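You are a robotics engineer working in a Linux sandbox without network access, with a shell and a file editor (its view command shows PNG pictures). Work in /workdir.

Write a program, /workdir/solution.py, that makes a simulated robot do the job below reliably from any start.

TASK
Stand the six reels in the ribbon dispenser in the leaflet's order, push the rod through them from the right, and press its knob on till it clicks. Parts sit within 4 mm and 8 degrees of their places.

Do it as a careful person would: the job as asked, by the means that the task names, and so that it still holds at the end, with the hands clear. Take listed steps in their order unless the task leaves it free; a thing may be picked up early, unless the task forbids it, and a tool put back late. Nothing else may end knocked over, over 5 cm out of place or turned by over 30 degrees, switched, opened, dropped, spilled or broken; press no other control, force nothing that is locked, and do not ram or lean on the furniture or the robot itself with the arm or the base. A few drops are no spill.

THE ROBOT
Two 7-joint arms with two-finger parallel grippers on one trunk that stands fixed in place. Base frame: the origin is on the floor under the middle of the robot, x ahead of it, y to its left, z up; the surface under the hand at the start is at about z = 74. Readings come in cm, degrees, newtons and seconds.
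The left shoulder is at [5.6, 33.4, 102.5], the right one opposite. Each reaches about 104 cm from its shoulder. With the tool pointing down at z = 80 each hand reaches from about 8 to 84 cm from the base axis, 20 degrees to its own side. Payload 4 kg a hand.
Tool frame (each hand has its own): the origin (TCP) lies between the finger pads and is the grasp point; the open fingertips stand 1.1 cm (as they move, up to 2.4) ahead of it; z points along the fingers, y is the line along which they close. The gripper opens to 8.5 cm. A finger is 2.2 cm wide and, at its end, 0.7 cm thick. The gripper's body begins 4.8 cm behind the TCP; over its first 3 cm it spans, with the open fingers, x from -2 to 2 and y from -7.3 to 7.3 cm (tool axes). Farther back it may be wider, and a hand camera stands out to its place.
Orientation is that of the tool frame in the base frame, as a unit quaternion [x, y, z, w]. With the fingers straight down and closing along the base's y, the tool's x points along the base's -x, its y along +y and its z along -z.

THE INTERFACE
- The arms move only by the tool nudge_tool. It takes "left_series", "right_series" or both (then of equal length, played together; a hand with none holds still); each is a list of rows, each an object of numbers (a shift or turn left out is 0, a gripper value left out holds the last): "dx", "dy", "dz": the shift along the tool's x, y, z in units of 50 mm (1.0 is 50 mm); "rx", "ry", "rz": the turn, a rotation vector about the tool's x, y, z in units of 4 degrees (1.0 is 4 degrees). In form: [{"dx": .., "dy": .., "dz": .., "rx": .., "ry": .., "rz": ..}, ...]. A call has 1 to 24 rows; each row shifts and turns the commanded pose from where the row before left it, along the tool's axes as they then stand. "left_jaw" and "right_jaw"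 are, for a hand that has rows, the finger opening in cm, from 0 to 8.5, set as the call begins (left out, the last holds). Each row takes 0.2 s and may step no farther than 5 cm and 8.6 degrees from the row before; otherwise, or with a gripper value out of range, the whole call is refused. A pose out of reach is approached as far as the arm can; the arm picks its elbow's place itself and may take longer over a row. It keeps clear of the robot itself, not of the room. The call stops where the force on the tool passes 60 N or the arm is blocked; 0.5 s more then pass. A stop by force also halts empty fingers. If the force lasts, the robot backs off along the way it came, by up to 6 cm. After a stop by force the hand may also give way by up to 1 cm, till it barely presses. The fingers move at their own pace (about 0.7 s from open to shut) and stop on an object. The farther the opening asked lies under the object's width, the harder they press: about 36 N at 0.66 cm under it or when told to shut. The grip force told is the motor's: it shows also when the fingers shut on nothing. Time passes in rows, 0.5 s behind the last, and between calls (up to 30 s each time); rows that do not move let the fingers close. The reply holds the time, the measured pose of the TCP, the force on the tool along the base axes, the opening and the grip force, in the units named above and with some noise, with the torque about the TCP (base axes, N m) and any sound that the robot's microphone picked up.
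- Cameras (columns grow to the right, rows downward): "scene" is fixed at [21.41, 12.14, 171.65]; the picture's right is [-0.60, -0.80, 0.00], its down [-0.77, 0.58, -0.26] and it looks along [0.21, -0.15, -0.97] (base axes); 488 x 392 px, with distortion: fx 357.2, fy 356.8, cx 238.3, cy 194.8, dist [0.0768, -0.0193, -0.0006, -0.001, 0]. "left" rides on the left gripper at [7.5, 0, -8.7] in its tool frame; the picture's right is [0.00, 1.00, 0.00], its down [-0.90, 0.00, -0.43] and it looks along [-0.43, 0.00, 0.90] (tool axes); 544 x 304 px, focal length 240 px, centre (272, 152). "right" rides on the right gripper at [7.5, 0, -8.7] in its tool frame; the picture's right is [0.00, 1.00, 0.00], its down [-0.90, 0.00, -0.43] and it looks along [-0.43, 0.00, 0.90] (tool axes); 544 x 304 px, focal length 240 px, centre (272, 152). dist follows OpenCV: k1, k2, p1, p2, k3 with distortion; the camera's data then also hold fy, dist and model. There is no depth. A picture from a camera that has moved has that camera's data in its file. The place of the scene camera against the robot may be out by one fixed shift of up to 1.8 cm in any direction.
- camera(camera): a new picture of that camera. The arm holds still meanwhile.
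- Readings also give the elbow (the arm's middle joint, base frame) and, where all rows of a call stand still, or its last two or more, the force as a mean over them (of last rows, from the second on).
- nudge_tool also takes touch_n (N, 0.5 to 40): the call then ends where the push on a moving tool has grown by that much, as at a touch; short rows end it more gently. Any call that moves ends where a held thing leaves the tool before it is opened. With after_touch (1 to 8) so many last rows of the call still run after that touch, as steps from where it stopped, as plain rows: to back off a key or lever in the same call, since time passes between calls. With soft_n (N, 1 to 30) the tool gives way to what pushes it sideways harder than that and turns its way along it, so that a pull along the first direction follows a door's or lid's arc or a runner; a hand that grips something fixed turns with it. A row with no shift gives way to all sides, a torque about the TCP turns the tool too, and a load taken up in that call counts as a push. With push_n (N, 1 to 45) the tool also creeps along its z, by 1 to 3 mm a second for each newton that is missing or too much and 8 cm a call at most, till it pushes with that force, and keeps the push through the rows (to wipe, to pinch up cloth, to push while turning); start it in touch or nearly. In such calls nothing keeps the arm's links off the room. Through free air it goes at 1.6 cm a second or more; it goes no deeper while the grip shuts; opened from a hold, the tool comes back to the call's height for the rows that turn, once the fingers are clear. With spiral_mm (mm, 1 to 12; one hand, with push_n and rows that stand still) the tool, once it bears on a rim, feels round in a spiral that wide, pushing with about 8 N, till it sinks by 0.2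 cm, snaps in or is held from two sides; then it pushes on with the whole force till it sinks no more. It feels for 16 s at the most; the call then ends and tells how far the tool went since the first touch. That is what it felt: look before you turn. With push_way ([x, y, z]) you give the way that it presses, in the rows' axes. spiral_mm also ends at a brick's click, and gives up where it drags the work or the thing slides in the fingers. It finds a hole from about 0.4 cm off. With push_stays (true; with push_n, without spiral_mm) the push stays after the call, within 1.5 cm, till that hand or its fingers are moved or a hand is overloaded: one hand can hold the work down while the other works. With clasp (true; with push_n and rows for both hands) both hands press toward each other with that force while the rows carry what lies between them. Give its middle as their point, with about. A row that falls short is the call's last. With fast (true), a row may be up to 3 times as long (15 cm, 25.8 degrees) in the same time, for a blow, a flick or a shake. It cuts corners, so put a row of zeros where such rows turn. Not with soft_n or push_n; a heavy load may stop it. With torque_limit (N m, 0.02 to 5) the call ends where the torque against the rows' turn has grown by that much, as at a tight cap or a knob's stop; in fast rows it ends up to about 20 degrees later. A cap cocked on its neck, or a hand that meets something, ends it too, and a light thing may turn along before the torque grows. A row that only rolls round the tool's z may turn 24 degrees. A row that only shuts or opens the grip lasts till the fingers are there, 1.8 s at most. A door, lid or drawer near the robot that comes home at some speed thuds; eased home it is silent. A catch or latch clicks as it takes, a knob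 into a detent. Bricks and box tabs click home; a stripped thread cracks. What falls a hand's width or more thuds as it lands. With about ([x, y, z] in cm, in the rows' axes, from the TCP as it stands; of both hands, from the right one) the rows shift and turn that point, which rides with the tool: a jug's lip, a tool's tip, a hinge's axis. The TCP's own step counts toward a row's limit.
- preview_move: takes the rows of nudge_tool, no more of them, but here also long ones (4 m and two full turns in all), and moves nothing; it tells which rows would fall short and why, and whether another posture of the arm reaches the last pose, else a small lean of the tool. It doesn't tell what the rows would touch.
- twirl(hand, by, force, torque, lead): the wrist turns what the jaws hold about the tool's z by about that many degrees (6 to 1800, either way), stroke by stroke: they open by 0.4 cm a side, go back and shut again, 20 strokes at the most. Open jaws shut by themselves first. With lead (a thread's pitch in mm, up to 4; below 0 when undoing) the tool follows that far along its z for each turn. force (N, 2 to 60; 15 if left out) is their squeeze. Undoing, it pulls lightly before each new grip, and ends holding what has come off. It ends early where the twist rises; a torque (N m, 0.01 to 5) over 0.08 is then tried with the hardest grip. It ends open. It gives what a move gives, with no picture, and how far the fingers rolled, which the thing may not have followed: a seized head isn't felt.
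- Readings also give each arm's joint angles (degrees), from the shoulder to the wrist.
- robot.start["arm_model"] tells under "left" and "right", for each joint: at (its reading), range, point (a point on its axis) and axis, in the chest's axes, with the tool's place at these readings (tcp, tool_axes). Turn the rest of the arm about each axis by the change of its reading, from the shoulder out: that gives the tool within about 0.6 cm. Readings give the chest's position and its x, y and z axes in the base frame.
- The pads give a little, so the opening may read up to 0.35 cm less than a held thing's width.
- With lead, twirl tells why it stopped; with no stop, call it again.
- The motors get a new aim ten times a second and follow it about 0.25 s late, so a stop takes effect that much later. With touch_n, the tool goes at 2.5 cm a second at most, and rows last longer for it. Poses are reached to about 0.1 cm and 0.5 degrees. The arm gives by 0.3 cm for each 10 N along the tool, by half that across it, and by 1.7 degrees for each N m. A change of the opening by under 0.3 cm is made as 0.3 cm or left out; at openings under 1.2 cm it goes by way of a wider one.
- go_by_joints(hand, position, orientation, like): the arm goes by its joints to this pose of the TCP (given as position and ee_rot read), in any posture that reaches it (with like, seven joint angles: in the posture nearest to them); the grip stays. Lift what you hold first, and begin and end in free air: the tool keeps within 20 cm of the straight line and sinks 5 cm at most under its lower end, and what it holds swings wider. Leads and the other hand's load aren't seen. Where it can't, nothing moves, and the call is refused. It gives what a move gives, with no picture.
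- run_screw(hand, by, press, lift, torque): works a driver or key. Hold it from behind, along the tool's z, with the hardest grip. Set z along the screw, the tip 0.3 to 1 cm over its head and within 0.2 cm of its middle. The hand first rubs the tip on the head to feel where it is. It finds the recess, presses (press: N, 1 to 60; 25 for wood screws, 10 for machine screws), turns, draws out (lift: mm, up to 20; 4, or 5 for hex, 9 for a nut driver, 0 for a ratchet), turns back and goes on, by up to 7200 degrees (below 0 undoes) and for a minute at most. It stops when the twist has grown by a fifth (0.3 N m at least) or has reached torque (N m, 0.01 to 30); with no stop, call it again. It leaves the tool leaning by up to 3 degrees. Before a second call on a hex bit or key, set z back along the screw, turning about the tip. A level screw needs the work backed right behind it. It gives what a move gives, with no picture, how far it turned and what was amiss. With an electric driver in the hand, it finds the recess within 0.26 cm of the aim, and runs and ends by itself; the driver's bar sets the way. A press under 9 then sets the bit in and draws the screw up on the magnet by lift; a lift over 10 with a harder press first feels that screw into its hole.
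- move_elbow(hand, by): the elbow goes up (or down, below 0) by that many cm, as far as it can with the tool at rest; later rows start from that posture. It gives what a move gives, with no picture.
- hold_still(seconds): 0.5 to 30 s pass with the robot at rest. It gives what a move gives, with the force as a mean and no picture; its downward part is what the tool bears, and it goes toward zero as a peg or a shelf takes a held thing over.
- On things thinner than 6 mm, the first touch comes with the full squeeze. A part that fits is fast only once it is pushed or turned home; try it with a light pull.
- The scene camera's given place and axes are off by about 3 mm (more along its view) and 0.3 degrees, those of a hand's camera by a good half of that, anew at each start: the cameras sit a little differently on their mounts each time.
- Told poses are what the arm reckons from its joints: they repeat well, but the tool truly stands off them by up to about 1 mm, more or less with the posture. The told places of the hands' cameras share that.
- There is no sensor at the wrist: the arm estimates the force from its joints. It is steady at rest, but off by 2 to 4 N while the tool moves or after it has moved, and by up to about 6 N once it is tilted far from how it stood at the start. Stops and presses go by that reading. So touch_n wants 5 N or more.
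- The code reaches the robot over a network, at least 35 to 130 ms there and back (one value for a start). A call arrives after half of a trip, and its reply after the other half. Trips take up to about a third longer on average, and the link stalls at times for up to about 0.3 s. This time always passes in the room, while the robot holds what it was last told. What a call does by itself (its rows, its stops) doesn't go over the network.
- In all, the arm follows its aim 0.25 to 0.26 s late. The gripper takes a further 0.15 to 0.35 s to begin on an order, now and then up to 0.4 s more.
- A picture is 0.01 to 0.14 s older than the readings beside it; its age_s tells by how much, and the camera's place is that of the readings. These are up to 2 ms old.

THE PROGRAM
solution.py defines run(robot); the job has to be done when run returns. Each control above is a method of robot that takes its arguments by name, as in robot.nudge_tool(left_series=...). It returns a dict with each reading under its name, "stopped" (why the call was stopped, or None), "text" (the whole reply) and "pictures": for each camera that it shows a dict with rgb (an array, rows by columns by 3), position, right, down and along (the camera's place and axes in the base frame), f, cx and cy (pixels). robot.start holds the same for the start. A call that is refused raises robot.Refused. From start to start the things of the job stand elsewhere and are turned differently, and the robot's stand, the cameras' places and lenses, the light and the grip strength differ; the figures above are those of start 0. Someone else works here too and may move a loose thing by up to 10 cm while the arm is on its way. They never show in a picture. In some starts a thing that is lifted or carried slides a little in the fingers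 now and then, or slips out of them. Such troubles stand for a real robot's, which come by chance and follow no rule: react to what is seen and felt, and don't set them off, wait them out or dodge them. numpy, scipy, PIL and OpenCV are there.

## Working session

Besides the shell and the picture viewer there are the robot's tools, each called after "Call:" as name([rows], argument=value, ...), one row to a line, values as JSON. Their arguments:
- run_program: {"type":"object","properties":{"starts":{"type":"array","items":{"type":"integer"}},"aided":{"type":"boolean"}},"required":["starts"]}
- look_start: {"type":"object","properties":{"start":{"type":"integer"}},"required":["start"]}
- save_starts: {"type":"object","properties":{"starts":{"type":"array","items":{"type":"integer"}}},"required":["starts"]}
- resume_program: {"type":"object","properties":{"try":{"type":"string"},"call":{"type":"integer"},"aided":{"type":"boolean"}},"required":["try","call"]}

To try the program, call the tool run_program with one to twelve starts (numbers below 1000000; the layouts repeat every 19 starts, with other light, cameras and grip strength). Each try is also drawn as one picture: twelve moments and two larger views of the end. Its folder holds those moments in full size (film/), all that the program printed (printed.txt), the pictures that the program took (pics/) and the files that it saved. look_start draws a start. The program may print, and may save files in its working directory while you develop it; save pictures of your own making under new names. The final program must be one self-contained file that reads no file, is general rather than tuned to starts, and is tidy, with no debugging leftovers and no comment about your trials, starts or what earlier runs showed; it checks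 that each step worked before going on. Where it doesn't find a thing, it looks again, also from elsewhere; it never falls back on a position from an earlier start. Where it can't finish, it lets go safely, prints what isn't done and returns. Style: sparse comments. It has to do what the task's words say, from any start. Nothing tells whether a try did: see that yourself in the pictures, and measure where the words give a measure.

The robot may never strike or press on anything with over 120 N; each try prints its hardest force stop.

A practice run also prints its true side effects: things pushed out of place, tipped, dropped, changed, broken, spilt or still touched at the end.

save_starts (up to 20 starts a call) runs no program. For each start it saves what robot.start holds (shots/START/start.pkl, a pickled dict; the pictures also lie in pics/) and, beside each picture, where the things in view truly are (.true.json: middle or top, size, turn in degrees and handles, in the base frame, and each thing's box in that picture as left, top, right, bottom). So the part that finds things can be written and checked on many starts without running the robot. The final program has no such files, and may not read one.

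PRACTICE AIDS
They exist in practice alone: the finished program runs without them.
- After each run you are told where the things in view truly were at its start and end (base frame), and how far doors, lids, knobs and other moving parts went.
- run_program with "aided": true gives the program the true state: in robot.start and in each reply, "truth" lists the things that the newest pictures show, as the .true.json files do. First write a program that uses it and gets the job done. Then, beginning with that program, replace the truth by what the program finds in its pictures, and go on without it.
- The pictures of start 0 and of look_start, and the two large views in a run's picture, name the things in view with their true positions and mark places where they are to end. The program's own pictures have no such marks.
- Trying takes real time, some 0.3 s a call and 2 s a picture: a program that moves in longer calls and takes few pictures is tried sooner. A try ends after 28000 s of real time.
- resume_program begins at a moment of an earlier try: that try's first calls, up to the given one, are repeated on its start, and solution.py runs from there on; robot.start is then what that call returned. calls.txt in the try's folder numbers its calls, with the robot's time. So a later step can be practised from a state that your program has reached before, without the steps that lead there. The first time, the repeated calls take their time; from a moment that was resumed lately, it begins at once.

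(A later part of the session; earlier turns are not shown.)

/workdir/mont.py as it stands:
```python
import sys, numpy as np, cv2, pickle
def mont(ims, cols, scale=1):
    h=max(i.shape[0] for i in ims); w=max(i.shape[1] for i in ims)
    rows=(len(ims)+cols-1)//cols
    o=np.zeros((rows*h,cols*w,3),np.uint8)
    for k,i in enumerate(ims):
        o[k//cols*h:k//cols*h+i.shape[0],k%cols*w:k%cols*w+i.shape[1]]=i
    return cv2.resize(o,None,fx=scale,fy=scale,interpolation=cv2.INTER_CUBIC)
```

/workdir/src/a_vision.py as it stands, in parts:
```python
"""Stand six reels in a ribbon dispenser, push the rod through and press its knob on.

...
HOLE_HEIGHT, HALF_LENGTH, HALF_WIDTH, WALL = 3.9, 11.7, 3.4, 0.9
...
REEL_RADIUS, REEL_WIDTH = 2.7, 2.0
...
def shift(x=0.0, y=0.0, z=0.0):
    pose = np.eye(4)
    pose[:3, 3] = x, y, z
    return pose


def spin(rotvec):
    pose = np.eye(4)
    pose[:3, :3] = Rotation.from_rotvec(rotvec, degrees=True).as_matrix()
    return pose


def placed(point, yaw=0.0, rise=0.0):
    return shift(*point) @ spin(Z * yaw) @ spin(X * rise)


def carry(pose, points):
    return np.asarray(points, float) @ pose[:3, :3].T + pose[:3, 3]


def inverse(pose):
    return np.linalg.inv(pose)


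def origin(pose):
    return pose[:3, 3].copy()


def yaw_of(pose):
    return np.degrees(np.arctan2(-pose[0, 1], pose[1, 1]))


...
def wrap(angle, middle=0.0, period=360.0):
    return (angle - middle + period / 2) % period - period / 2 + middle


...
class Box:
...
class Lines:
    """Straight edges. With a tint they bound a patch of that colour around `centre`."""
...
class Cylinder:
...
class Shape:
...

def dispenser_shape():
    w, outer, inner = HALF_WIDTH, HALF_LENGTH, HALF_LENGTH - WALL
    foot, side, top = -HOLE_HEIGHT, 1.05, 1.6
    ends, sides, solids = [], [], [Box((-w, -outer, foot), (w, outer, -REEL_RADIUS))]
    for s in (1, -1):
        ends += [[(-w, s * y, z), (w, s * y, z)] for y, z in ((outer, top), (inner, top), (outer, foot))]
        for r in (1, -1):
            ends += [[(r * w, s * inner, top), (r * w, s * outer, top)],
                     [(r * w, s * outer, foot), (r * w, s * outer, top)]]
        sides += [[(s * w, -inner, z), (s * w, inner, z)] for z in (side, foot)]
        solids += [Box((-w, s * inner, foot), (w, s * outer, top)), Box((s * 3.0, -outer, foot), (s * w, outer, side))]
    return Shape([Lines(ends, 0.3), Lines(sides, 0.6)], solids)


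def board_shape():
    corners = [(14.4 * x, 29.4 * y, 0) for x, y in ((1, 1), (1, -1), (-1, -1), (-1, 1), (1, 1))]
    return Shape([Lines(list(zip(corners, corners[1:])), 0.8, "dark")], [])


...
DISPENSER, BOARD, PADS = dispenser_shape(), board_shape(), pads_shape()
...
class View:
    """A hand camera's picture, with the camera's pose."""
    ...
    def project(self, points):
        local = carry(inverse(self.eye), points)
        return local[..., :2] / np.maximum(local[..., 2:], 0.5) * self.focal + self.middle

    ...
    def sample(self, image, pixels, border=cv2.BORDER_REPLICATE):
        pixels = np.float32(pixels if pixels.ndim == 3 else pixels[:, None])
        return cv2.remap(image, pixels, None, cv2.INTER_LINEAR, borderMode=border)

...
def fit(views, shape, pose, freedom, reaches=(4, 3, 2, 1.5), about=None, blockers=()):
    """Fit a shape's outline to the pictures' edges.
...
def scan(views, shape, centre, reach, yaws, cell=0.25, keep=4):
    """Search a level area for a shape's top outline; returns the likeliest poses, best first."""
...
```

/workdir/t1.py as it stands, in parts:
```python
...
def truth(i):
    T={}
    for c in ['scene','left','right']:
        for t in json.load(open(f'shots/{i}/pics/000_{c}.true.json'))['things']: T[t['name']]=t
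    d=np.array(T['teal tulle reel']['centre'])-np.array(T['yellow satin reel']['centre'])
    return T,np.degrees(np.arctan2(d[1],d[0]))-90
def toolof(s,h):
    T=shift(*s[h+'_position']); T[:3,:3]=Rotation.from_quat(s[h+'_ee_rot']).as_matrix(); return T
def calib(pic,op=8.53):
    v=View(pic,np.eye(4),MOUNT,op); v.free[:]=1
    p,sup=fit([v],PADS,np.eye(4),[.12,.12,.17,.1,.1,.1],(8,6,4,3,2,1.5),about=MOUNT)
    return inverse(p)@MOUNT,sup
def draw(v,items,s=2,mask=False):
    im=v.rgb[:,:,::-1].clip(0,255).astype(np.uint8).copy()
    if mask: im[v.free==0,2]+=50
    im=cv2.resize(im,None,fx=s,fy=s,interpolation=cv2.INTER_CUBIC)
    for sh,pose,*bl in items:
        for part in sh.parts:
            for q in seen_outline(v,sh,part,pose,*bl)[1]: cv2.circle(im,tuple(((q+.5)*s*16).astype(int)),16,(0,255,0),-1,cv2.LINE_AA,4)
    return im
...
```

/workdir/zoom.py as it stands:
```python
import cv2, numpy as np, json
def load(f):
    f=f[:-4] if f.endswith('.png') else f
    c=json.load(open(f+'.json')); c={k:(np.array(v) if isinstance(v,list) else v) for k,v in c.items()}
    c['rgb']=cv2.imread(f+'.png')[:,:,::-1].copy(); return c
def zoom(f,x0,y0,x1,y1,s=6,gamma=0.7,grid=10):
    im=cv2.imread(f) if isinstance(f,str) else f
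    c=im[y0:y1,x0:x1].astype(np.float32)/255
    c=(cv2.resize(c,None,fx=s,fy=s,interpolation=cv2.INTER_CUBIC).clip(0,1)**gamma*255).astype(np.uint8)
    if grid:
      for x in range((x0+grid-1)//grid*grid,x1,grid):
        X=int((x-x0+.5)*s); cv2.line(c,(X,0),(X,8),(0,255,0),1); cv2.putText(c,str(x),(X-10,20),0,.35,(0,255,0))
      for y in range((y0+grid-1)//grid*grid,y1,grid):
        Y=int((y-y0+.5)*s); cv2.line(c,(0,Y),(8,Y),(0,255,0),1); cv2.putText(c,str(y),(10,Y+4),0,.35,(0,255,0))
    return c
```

View /workdir/pics/m1.png

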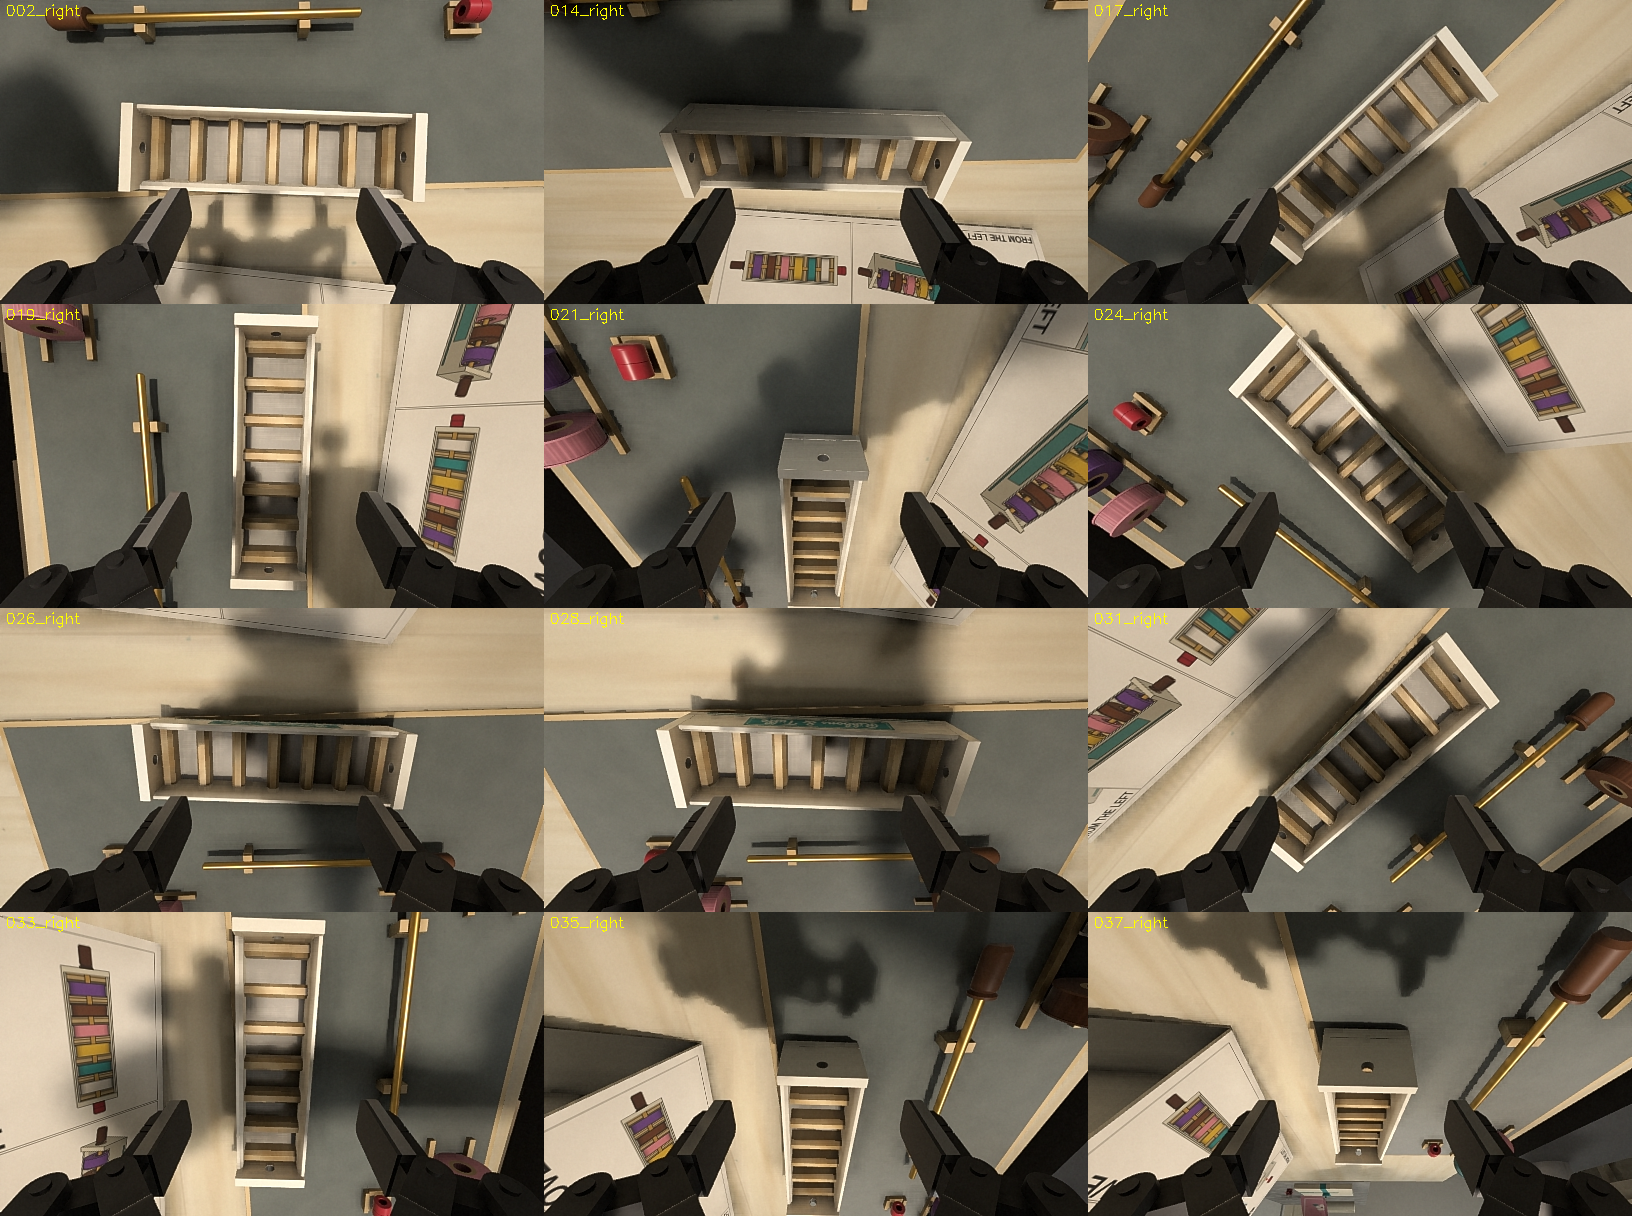

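View /workdir/pics/m2.png

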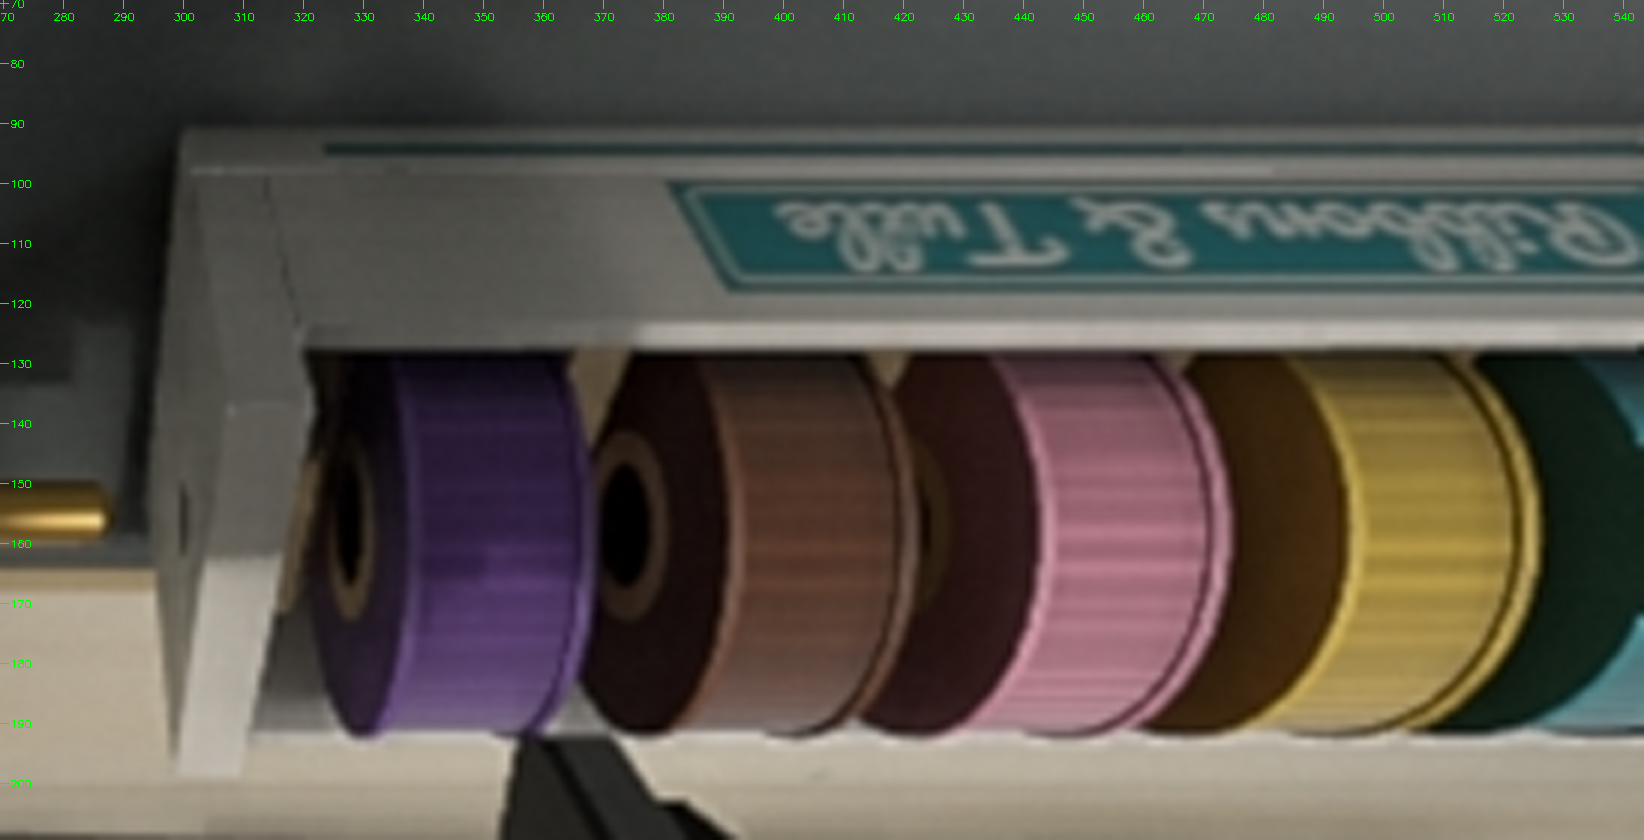

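```bash
cd /workdir && cat > off.py <<'EOF'
import sys,glob,json,pickle,time; sys.path.insert(0,'/workdir/src')
from a_vision import *
from mont import mont
from zoom import load
from t1 import calib,draw,truth,toolof
np.set_printoptions(suppress=True,precision=2,linewidth=170)
def told(p):
    T=shift(*p['position']); R=np.array([p['right'],p['down'],p['along']]).T
    u,_,vt=np.linalg.svd(R); T[:3,:3]=u@vt; return T
_c={}
def view(f,opening=8.5,mat=(0,0)):
    """View from a run's picture: tool = told camera x told mount at start."""
    run=f.split('/pics/')[0]; h='left' if 'left' in f else 'right'; st=int(run.split('start')[1])
    if (st,h) not in _c:
        s=pickle.load(open(f'/workdir/shots/{st}/start.pkl','rb'))
        _c[st,h]=(inverse(toolof(s,h))@told(s['pictures'][h]),calib(s['pictures'][h])[0])
    tm,M=_c[st,h]; p=load(f)
    return View(p,told(p)@inverse(tm),M,opening,mat)
EOF
cat > tomo.py <<'EOF'
from off import *
import a_vision as A
def circle(y,r=.5,n=14):
    a=np.linspace(0,2*np.pi,n+1); P=np.stack([r*np.cos(a),a*0+y,r*np.sin(a)],1); return list(zip(P,P[1:]))
E=Shape([DISPENSER.parts[0],Lines(sum((circle(y) for y in(-11.7,-10.8,10.8,11.7)),[]),1)],DISPENSER.solids)
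T,_=truth(1); t=T['ribbon dispenser']; print(t)
sets=[([f'runs/003_start1/pics/{k:03d}_right.png' for k in (2,14,17,19,21,24,26,28,31,33,35,37)],placed(np.array(t['centre'])+[0,0,1.2],t['yaw']-90))]
vs=[view(f) for f in sets[0][0]]; D=sets[0][1]
D,s=fit(vs,E,D,[.3,.3,.2,0,0,2],(3,2,1.5,1.5)); print(origin(D),yaw_of(D),s)
for v in vs:
    d,s=fit([v],E,D,[.1,.1,.1,.15,.15,.15],(2,1.5,1.5),about=v.eye); print(origin(inverse(D)@d),s); v.eye=D@inverse(d)@v.eye
def tomo(u,w,al,ur,wr,ar,c=.02):
    U,W=np.meshgrid(np.arange(*ur,c),np.arange(*wr,c)[::-1]); acc=0
    for v in vs:
        tot=0;n=0
        for a in ar:
            P=U[...,None]*u+W[...,None]*w+a*al
            px=v.project(carry(D,P)); f=v.sample(v.free,px,cv2.BORDER_CONSTANT).astype(float)
            tot=tot+v.sample(np.log(v.rgb+10),px)*f[...,None]; n=n+f
        m=tot/np.maximum(n,1)[...,None]; m=cv2.GaussianBlur(m,(0,0),1)
        g=np.sqrt((np.gradient(m,axis=0)**2+np.gradient(m,axis=1)**2).sum(2))*(cv2.erode(n,np.ones((7,7)))>len(ar)*.5)
        acc=acc+(g/(g+.05))**1.5
    im=(acc/acc.max()*255).astype(np.uint8); im=cv2.cvtColor(cv2.resize(im,None,fx=2,fy=2),8)
    for x in np.arange(np.ceil(ur[0]),ur[1],.5): X_=int((x-ur[0])/c*2); cv2.line(im,(X_,0),(X_,10),(0,255,0)); cv2.putText(im,f'{x:g}',(X_-10,22),0,.35,(0,255,0))
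    for z in np.arange(np.ceil(wr[0]),wr[1],.5): Y_=int((wr[1]-c-z)/c*2); cv2.line(im,(0,Y_),(10,Y_),(0,255,0)); cv2.putText(im,f'{z:g}',(12,Y_+4),0,.35,(0,255,0))
    from scipy.ndimage import maximum_filter
    pk=(acc==maximum_filter(acc,11))&(acc>acc.max()*.5)
    for i,j in sorted(zip(*np.nonzero(pk)),key=lambda ij:-acc[ij])[:22]: print('  (%.2f %.2f) %.2f'%(U[i,j],W[i,j],acc[i,j]/acc.max()),end='')
    print()
    return im
a=tomo(X,Z,Y,(-4.2,4.2),(-4.5,2.4),np.arange(-9.5,9.6,.5))
b=tomo(Y,Z,X,(-12.5,-4.1),(-4.5,2.4),np.arange(-2,2.1,.25))
cv2.imwrite('pics/m1.png',mont([a,b],2))
cv2.imwrite('pics/m2.png',mont([draw(vs[k],[(E,D)],3)[200:800,300:1400] for k in (0,4,11,7)],2,.8))
EOF
python3 tomo.py
```

```text
{'name': 'ribbon dispenser', 'centre': [51.8, -5.6, 77.3], 'size': [23.4, 6.8, 5.5], 'yaw': 88.0, 'tilt': 0, 'foot_top_z': [74.6, 80.1], 'box': [203, 110, 372, 168]}
[51.81 -5.62 78.44] -1.8657696327364717 0.7191011235955056
[0.03 0.01 0.  ] 0.9085365853658537
[ 0.01 -0.02  0.01] 0.8324022346368715
[ 0.02 -0.05  0.04] 0.8785714285714286
[-0.07 -0.06  0.02] 0.9146341463414634
[-0.02 -0.01  0.02] 0.688622754491018
[-0.02 -0.04  0.05] 0.8544303797468354
[-0.04  0.04  0.03] 0.8870967741935484
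[-0.01  0.01  0.01] 0.8670212765957447
[-0.02  0.07 -0.  ] 0.9722222222222222
[0.03 0.06 0.02] 0.9573170731707317
[ 0.03  0.04 -0.03] 0.8083832335329342
[ 0.03  0.01 -0.03] 0.7990867579908676
  (-3.42 1.08) 1.00  (2.78 -0.08) 0.81  (-3.10 1.08) 0.79  (3.42 0.24) 0.79  (3.48 -0.04) 0.78  (-2.92 2.16) 0.65  (3.64 -1.04) 0.63  (-3.58 0.04) 0.62  (-2.48 0.06) 0.62  (-2.92 1.70) 0.61  (3.80 -2.18) 0.60  (3.30 -4.28) 0.60  (2.70 -0.86) 0.58  (3.74 -1.76) 0.57  (3.70 -1.52) 0.56  (-2.54 -0.38) 0.56  (-2.80 -2.58) 0.55  (-2.66 -0.70) 0.55  (-4.02 -2.32) 0.55  (3.96 -3.20) 0.53  (3.24 1.04) 0.52  (-3.02 -4.46) 0.50
  (-10.78 1.62) 1.00  (-11.72 1.58) 0.92  (-10.48 -0.68) 0.84  (-7.12 -0.74) 0.78  (-9.56 -1.20) 0.76  (-7.40 -1.26) 0.76  (-6.48 -0.72) 0.76  (-10.64 -1.02) 0.72  (-9.56 -2.52) 0.70  (-10.28 -0.32) 0.66  (-11.50 1.94) 0.66  (-9.88 -0.76) 0.63  (-9.82 0.52) 0.63  (-6.28 -1.54) 0.63  (-10.32 2.32) 0.62  (-6.16 -1.16) 0.62  (-4.16 -1.92) 0.62  (-6.34 -0.34) 0.61  (-7.70 -2.02) 0.61  (-6.24 -0.16) 0.60  (-11.30 2.18) 0.60  (-9.12 -1.66) 0.60
```

View /workdir/pics/m1.png

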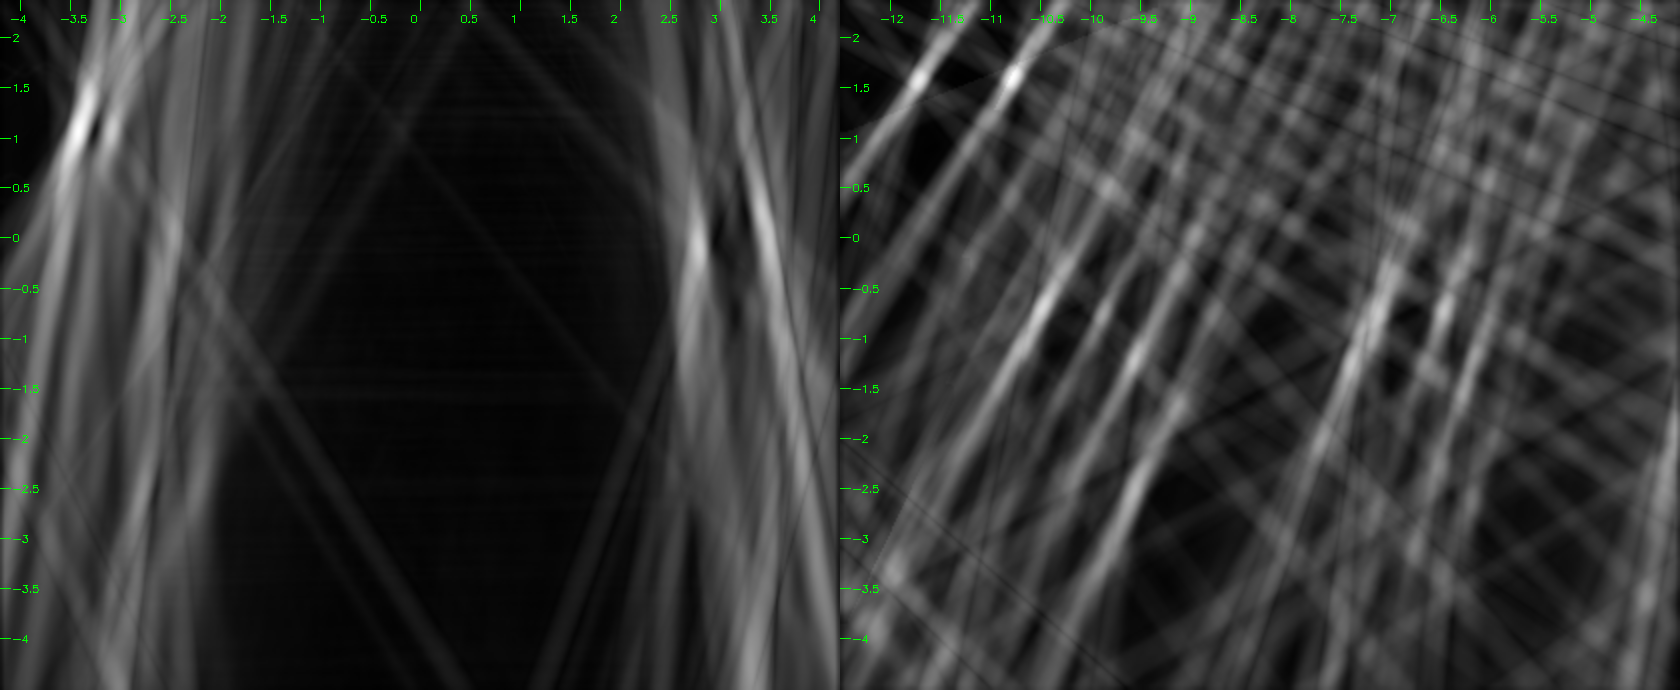

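```bash
cd /workdir && cat > tomo2.py <<'EOF'
from off import *
def circle(y,r=.5,n=14):
    a=np.linspace(0,2*np.pi,n+1); P=np.stack([r*np.cos(a),a*0+y,r*np.sin(a)],1); return list(zip(P,P[1:]))
E=Shape([DISPENSER.parts[0],Lines(sum((circle(y) for y in(-11.7,-10.8,10.8,11.7)),[]),1)],DISPENSER.solids)
V=[]
for fs,D in (([f'runs/003_start1/pics/{k:03d}_right.png' for k in (2,14,17,19,21,24,26,28,31,33,35,37)],placed([51.81,-5.62,78.45],178.1)),
  ([f'runs/004_start0/pics/{k}.png' for k in ('020_right','039_left','058_right','120_right','142_left','144_left','146_left','116_left','078_left','097_right')],placed([55.4,-5.5,78.45],0))):
  for f in fs:
    v=view(f); d,s=fit([v],E,D,[.1,.1,.1,.15,.15,.15],(2.5,2,1.5,1.5),about=v.eye); v.eye=inverse(d)@v.eye; V.append((f,v,s))
# per view: ray bundles (perpendicular to y) of strong long edges, reported as x at z=0 and slope
im=np.zeros((900,1700,3),np.uint8)
def P(x,z,side): return (int((x+ (4.6 if side<0 else 2.2))*250-(0 if side<0 else 200)*1 ),int((2-z)*140))
for f,v,s in V:
    e=origin(v.eye); out=[]
    for side in (-1,1):
        ang0=np.arctan2(side*3.1-e[0],e[2]); d=np.hypot(side*3.1-e[0],e[2])
        A=ang0+np.arange(-3.5,3.5,.01)/d
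        ys=np.arange(-9.5,9.6,.4)
        Pw=np.stack(np.broadcast_arrays(e[0]+d*np.sin(A)[:,None],ys[None],e[2]-d*np.cos(A)[:,None]),-1)
        px=v.project(Pw); fr=v.sample(v.free,px,cv2.BORDER_CONSTANT).astype(float)
        L=v.sample(np.log(v.rgb+10),px); g=np.gradient(L,axis=0)*100; g[fr==0]=np.nan
        with np.errstate(all='ignore'):
            import warnings; warnings.simplefilter('ignore')
            m=np.nan_to_num(np.linalg.norm(np.nanmedian(g,1),axis=1))*(fr.sum(1)>12)
        m=cv2.GaussianBlur(m[:,None],(0,0),2)[:,0]
        for k in range(1,len(m)-1):
            if m[k]>m[k-1] and m[k]>=m[k+1] and m[k]>.6:
                xs=[e[0]+np.tan(A[k])*(e[2]-z) for z in (2,-4.4)]
                pts=[(int(((x+4.5) if side<0 else (x-2))*330+(0 if side<0 else 850)),int((2-z)*140)) for x,z in zip(xs,(2,-4.4))]
                o=im.copy(); cv2.line(o,*pts,(255,255,255) if '003' in f else (0,200,255),1,cv2.LINE_AA)
                sl=slice(0,850) if side<0 else slice(850,1700); w=min(1,m[k]/4)
                im[:,sl]=(im[:,sl]*(1-w)+o[:,sl]*w)
for x in np.arange(2,4.51,.2):
    for X_,t in ((int((4.5-x)*330),-x),(int((x-2)*330+850),x)): cv2.line(im,(X_,0),(X_,10),(0,255,0)); cv2.putText(im,f'{t:.1f}',(X_-14,22),0,.4,(0,255,0))
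for z in np.arange(-4,2,.5): cv2.putText(im,f'- {z:g}',(830,int((2-z)*140)+4),0,.4,(0,255,0))
cv2.imwrite('pics/m1.png',im)
print([round(s,2) for f,v,s in V])
EOF
python3 tomo2.py; python3 -c "
import cv2
from mont import mont
from zoom import zoom
cv2.imwrite('/workdir/pics/m2.png',mont([zoom('/workdir/runs/003_start1/pics/037_right.png',215,100,345,260,6,.8),zoom('/workdir/runs/003_start1/pics/002_right.png',110,80,240,220,6,1.2)],2))"
```

```text
[np.float64(0.91), np.float64(0.83), np.float64(0.88), np.float64(0.9), np.float64(0.7), np.float64(0.85), np.float64(0.89), np.float64(0.87), np.float64(0.97), np.float64(0.96), np.float64(0.8), np.float64(0.79), np.float64(0.9), np.float64(0.92), np.float64(0.9), np.float64(0.85), np.float64(0.74), np.float64(0.95), np.float64(0.81), np.float64(0.78), np.float64(0.9), np.float64(0.86)]
```

View /workdir/pics/m1.png

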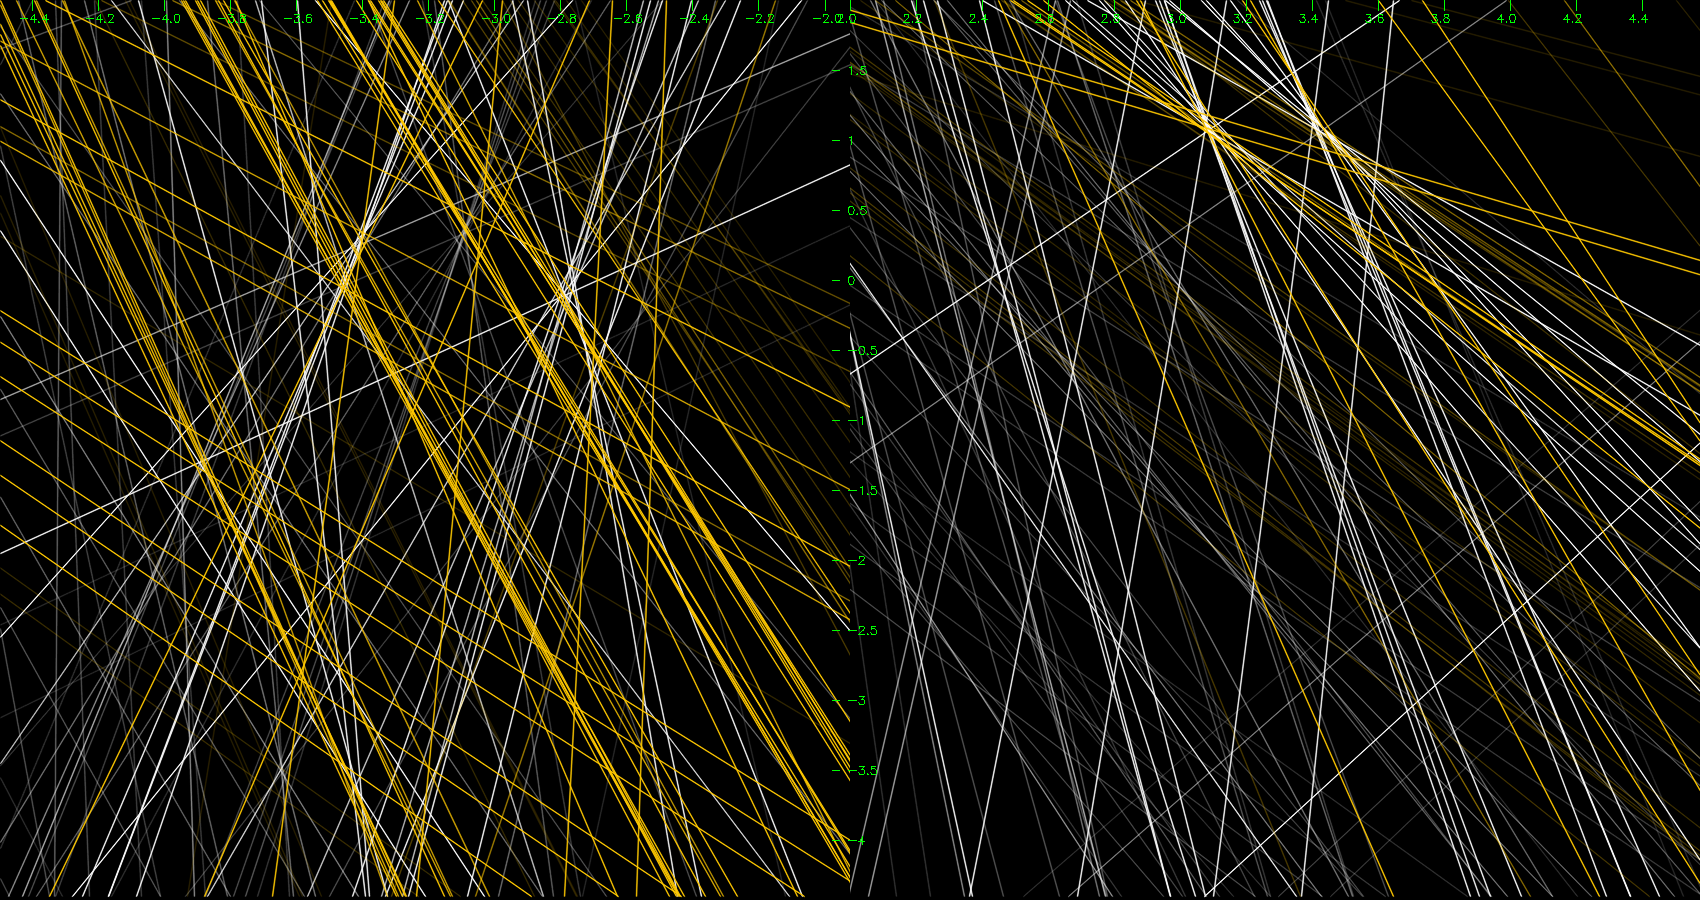

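View /workdir/pics/m2.png

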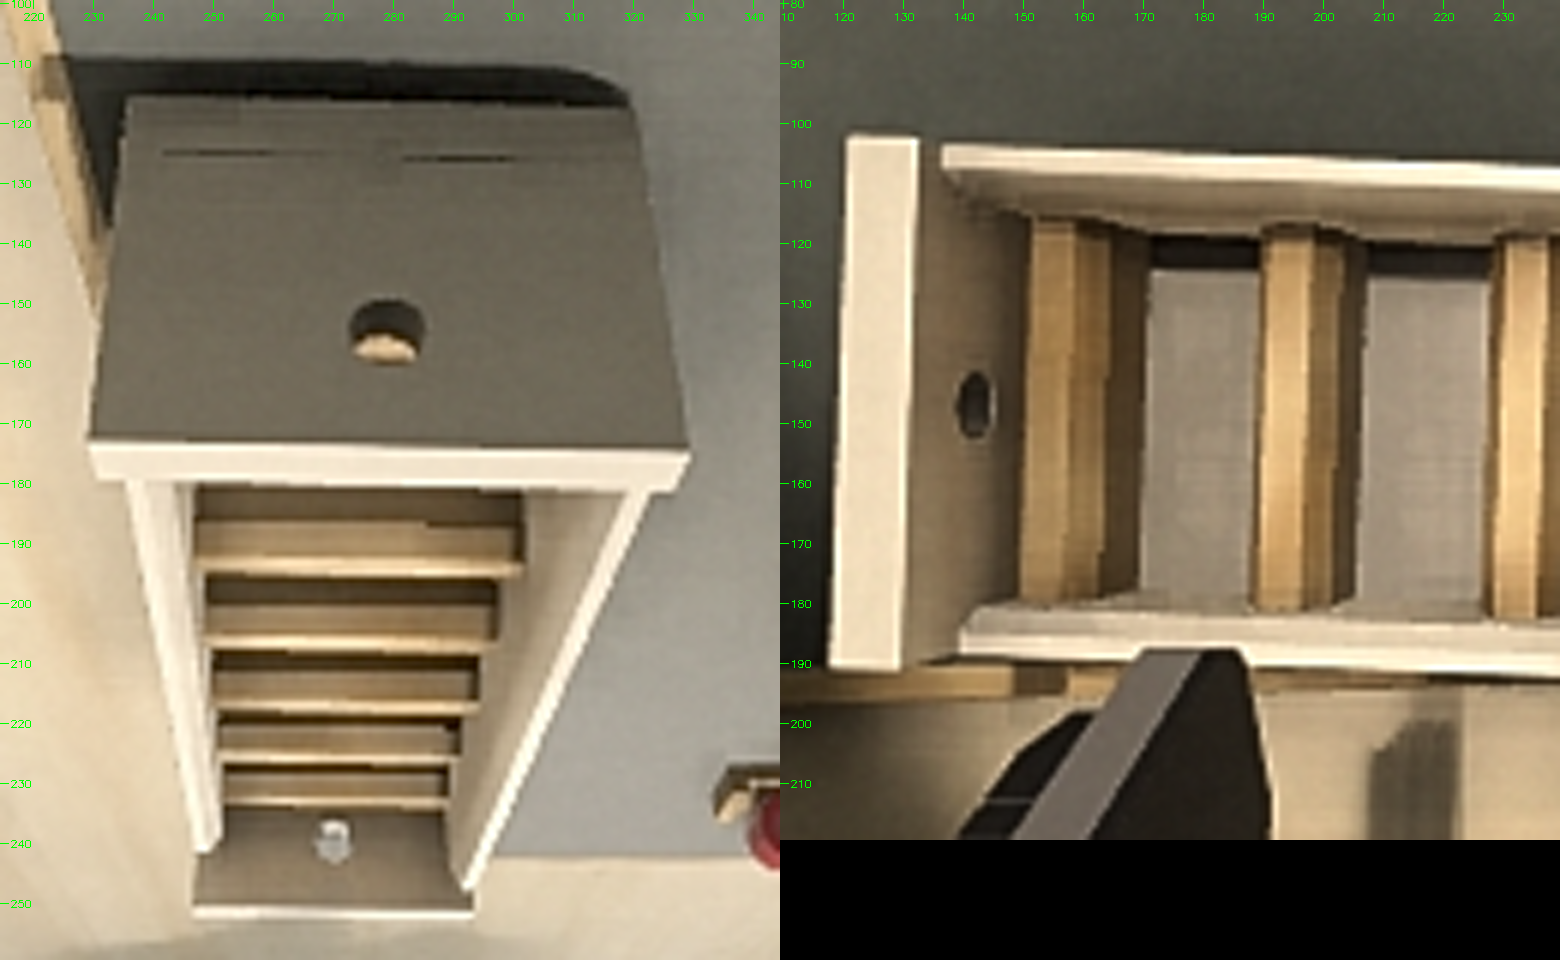

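```bash
cd /workdir && python3 - <<'EOF'
s=open('src/a_vision.py').read()
a=s.index('def dispenser_shape'); b=s.index('def board_shape')
s=s[:a]+'''def dispenser_shape():
    """The labelled side, which is the lower one, lies toward -x."""
    w, outer, inner, foot, top = HALF_WIDTH, HALF_LENGTH, HALF_LENGTH - WALL, -HOLE_HEIGHT, 1.6
    ends, solids = [], [Box((-w, -outer, foot), (w, outer, -REEL_RADIUS))]
    for s in (1, -1):
        ends += [[(-w, s * y, z), (w, s * y, z)] for y, z in ((outer, top), (inner, top), (outer, foot))]
        for x in (w, -w):
            ends += [[(x, s * inner, top), (x, s * outer, top)], [(x, s * outer, foot), (x, s * outer, top)]]
        solids += [Box((-w, s * inner, foot), (w, s * outer, top))]
    solids += [Box((x, -outer, foot), (np.sign(x) * w, outer, z)) for x, z in ((-3.1, 0.3), (-2.78, -0.08), (3.1, 1.1))]
    rims = (-w, 0.3), (-3.1, 0.3), (-2.78, -0.08), (w, 1.1), (3.1, 1.1), (-w, foot), (w, foot)
    sides = [[(x, -inner, z), (x, inner, z)] for x, z in rims]
    ring = Cylinder(0.5, 0, 0).ring[::2] * 0.5
    holes = [[a + Y * y, b + Y * y] for y in (outer, inner, -inner, -outer) for a, b in zip(ring, np.roll(ring, 1, 0))]
    return Shape([Lines(ends, 0.3), Lines(sides, 0.9), Lines(holes, 1)], solids)


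'''+s[b:]
open('src/a_vision.py','w').write(s)
EOF
cat > t2.py <<'EOF'
from off import *
ims=[];A=[]
for i in range(39):
    s=pickle.load(open(f'shots/{i}/start.pkl','rb'))
    try: T,a=truth(i)
    except KeyError: continue
    h='right'; M,sup=calib(s['pictures'][h])
    v=View(s['pictures'][h],toolof(s,h),M,8.53)
    c=np.array(T['reel project board']['centre']); c[2]=78.45
    t1=time.time()
    cs=scan([v],DISPENSER,c+[4,0,0],26,np.arange(-40,41,2.5),keep=3); t2=time.time()
    rs=[fit([v],DISPENSER,c@shift(dx)@spin(Z*fl),[.3,.3,.05,0,0,1.5],(3,2,1.5,1.2)) for c in cs for fl in (0,180) for dx in (-.8,-.4,0,.4,.8)]
    rs.sort(key=lambda r:-r[1]); D,sd=rs[0]
    other=[r[1] for r in rs if np.linalg.norm(origin(r[0])-origin(D))>.25 or abs(wrap(yaw_of(r[0])-yaw_of(D)))>2]
    e=origin(D)-T['ribbon dispenser']['centre']-[0,0,1.2]; A.append(e)
    print(i,'disp',e,round(wrap(yaw_of(D)-T['ribbon dispenser']['yaw']-90),1),round(sd,2),round(other[0],2),'t',round(t2-t1,1),round(time.time()-t2,1))
    ims.append(draw(v,[(DISPENSER,D)],1.5,True))
print(np.median(A,0),np.std(A,0))
cv2.imwrite('pics/m1.png',mont([ims[k] for k in (0,3,7,8)],2))
EOF
python3 t2.py
```

```text
0 disp [ 0.04 -0.09 -0.05] 0.1 0.84 0.74 t 2.8 0.3
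1 disp [ 0.04 -0.01 -0.06] 0.1 0.92 0.7 t 2.9 0.3
2 disp [ 0.01  0.02 -0.05] -0.1 0.82 0.74 t 2.9 0.3
3 disp [ 0.04 -0.06 -0.05] -0.4 0.85 0.74 t 2.9 0.3
4 disp [-0.14  0.03 -0.04] 0.1 0.74 0.67 t 2.9 0.2
5 disp [ 0.02  0.02 -0.06] -0.0 0.72 0.61 t 2.7 0.2
6 disp [-0.03 -0.04 -0.09] 0.2 0.86 0.72 t 2.7 0.2
7 disp [ 0.2   0.01 -0.05] 0.3 0.73 0.61 t 2.9 0.2
8 disp [ 0.16  0.18 -0.04] 0.1 0.66 0.59 t 3.0 0.3
9 disp [ 0.05  0.22 -0.04] -0.2 0.67 0.6 t 2.9 0.2
10 disp [ 0.08 -0.06 -0.05] -0.5 0.87 0.74 t 2.9 0.3
11 disp [-0.1  -0.03 -0.03] -0.6 0.68 0.61 t 2.8 0.3
12 disp [-0.01 -0.04 -0.09] -0.5 0.72 0.67 t 2.9 0.3
13 disp [ 0.01  0.02 -0.06] 0.2 0.77 0.69 t 2.8 0.3
14 disp [ 0.09  0.04 -0.06] 0.0 0.76 0.65 t 3.0 0.3
15 disp [ 0.16  0.03 -0.05] -0.0 0.71 0.6 t 3.0 0.3
16 disp [ 0.1   0.1  -0.05] 0.2 0.79 0.67 t 3.0 0.3
17 disp [ 0.04  0.07 -0.06] 0.2 0.76 0.63 t 2.9 0.3
18 disp [ 0.02  0.03 -0.08] -0.3 0.75 0.65 t 2.9 0.3
19 disp [ 0.14 -0.05 -0.03] 0.0 0.86 0.75 t 2.9 0.3
20 disp [-0.01 -0.1  -0.08] -0.1 0.85 0.66 t 2.8 0.3
21 disp [ 0.04 -0.03 -0.09] -0.1 0.96 0.87 t 2.8 0.3
22 disp [ 0.12  0.07 -0.06] -0.5 0.85 0.73 t 2.7 0.2
23 disp [ 0.    0.   -0.07] 0.0 0.76 0.7 t 2.6 0.3
24 disp [-0.02  0.08 -0.04] -0.8 0.68 0.56 t 2.8 0.3
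25 disp [ 0.09  0.03 -0.03] 0.1 0.85 0.75 t 2.8 0.3
26 disp [ 0.14 -0.04 -0.06] 0.7 0.72 0.69 t 2.8 0.3
27 disp [-0.24 -0.22 -0.13] 0.1 0.89 0.7 t 2.8 0.3
28 disp [ 0.16 -0.09 -0.05] -0.0 0.79 0.73 t 2.7 0.2
29 disp [ 0.01  0.08 -0.01] -0.0 0.91 0.72 t 2.6 0.3
30 disp [-0.02 -0.06 -0.08] -0.5 0.77 0.63 t 2.8 0.2
31 disp [ 0.02  0.03 -0.05] -0.4 0.84 0.75 t 2.6 0.2
32 disp [ 0.1  -0.02 -0.08] 0.5 0.96 0.76 t 2.6 0.2
33 disp [ 0.1  -0.25 -0.09] 0.2 0.73 0.59 t 2.6 0.2
34 disp [ 0.04  0.1  -0.03] -0.0 0.5 0.5 t 2.5 0.3
35 disp [ 0.11 -0.1  -0.1 ] -0.1 0.79 0.68 t 2.8 0.3
36 disp [-0.14 -0.02 -0.08] -0.1 0.94 0.77 t 2.7 0.3
37 disp [-0.07  0.22 -0.04] 0.1 0.75 0.69 t 2.8 0.2
38 disp [ 0.08  0.01 -0.04] -0.0 0.78 0.66 t 2.6 0.2
[ 0.04  0.01 -0.05] [0.09 0.09 0.02]
```

```bash
cd /workdir && python3 - <<'EOF'
from off import *
for i in range(19):
    T,a=truth(i); d=T['ribbon dispenser']; b=T['reel project board']; l=T['dispenser leaflet']
    print(i,'board',b['centre'][:2],round(a,1),'disp',d['centre'][:2],round(wrap(d['yaw']+90)),'rel',(np.array(d['centre'])-b['centre'])[:2],'leaflet rel',(np.array(l['centre'])-b['centre'])[:2],round(l['yaw']+90),'knob',T['rod knob']['centre'][:2],'dist L',round(np.hypot(d['centre'][0]-6,d['centre'][1]-12-33.5)),'dist R',round(np.hypot(d['centre'][0]-6,d['centre'][1]+9+33.5)))
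EOF
```

```text
0 board [46.4, -9.0] 0.0 disp [55.4, -5.5] 0 rel [9.  3.5] leaflet rel [33.8  0.9] -2 knob [44.8, 11.0] dist L 71 dist R 62
1 board [40.9, -7.2] 1.5 disp [51.8, -5.6] 178 rel [10.9  1.6] leaflet rel [33.4 10.2] -6 knob [38.7, 12.8] dist L 69 dist R 59
2 board [44.1, -12.4] -1.0 disp [49.3, -11.3] -180 rel [5.2 1.1] leaflet rel [28.7 -0.7] 0 knob [42.8, 7.7] dist L 71 dist R 53
3 board [36.7, -9.6] -0.8 disp [46.7, -5.3] 165 rel [10.   4.3] leaflet rel [ 31.1 -10.3] -3 knob [35.3, 10.5] dist L 65 dist R 55
4 board [38.4, -16.0] -2.4 disp [48.4, -22.6] 0 rel [10.  -6.6] leaflet rel [29.  -9.7] 1 knob [37.6, 4.1] dist L 80 dist R 47
5 board [38.6, -4.6] -1.6 disp [48.7, 6.2] -176 rel [10.1 10.8] leaflet rel [31.6 -4.2] -11 knob [37.5, 15.5] dist L 58 dist R 65
6 board [49.0, -4.1] 0.5 disp [56.2, -6.8] 168 rel [ 7.2 -2.7] leaflet rel [32.3  0.5] 12 knob [47.2, 15.9] dist L 72 dist R 62Traceback (most recent call last):
  File "<stdin>", line 3, in <module>
KeyError: 'dispenser leaflet'
```

```bash
cd /workdir && python3 - <<'EOF'
from off import *
for i in range(7,19):
    T,a=truth(i); d=T['ribbon dispenser']; b=T['reel project board']; l=T.get('dispenser leaflet') or truth(i+19)[0].get('dispenser leaflet') or dict(centre=[0,0,0],yaw=0)
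    print(i,'board',b['centre'][:2],round(a,1),'disp',d['centre'][:2],round(wrap(d['yaw']+90)),'rel',(np.array(d['centre'])-b['centre'])[:2],'leaflet rel',(np.array(l['centre'])-b['centre'])[:2],round(l['yaw']+90),'knob',T['rod knob']['centre'][:2],'dist L',round(np.hypot(d['centre'][0]-6,d['centre'][1]-12-33.5)),'dist R',round(np.hypot(d['centre'][0]-6,d['centre'][1]+9+33.5)))
EOF
```

```text
7 board [65.8, -17.3] 0.6 disp [75.5, -11.7] -9 rel [9.7 5.6] leaflet rel [-65.8  17.3] 90 knob [64.0, 2.7] dist L 90 dist R 76
8 board [48.5, -10.4] 2.6 disp [56.1, 0.0] 173 rel [ 7.6 10.4] leaflet rel [29.2 10. ] -4 knob [46.0, 9.5] dist L 68 dist R 66
9 board [52.8, -16.2] -3.0 disp [63.7, -5.4] 1 rel [10.9 10.8] leaflet rel [-52.8  16.2] 90 knob [52.2, 3.9] dist L 77 dist R 69
10 board [43.1, -11.0] 2.5 disp [54.3, 1.4] 176 rel [11.2 12.4] leaflet rel [32.3  9.6] -2 knob [40.6, 8.9] dist L 65 dist R 65
11 board [37.5, -16.1] 0.6 disp [46.5, -12.5] 1 rel [9.  3.6] leaflet rel [29.4 -0.2] -8 knob [35.6, 3.9] dist L 71 dist R 50
12 board [48.0, -12.9] -1.5 disp [57.1, -9.7] -1 rel [9.1 3.2] leaflet rel [33.   5.5] -17 knob [46.8, 7.1] dist L 75 dist R 61
13 board [37.5, -8.0] -3.0 disp [47.1, -2.2] 11 rel [9.6 5.8] leaflet rel [28.8 10.8] -2 knob [36.9, 12.1] dist L 63 dist R 58
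14 board [47.0, -14.7] 0.2 disp [56.0, -11.2] 0 rel [9.  3.5] leaflet rel [32.1  6. ] -5 knob [45.3, 5.4] dist L 76 dist R 59
15 board [37.7, -16.9] -2.6 disp [48.5, -13.7] -14 rel [10.8  3.2] leaflet rel [32.6  7.3] 9 knob [36.9, 3.2] dist L 73 dist R 51
16 board [54.1, -13.8] -0.8 disp [61.9, -2.2] -18 rel [ 7.8 11.6] leaflet rel [29.9  2.3] -1 knob [52.8, 6.3] dist L 73 dist R 69
17 board [37.0, -17.0] -3.4 disp [47.1, -8.7] -162 rel [10.1  8.3] leaflet rel [33.9  8.1] 11 knob [36.5, 3.1] dist L 68 dist R 53
18 board [51.3, -18.7] -2.5 disp [63.6, -10.9] 0 rel [12.3  7.8] leaflet rel [33.7  2.5] -1 knob [50.5, 1.4] dist L 81 dist R 66
```

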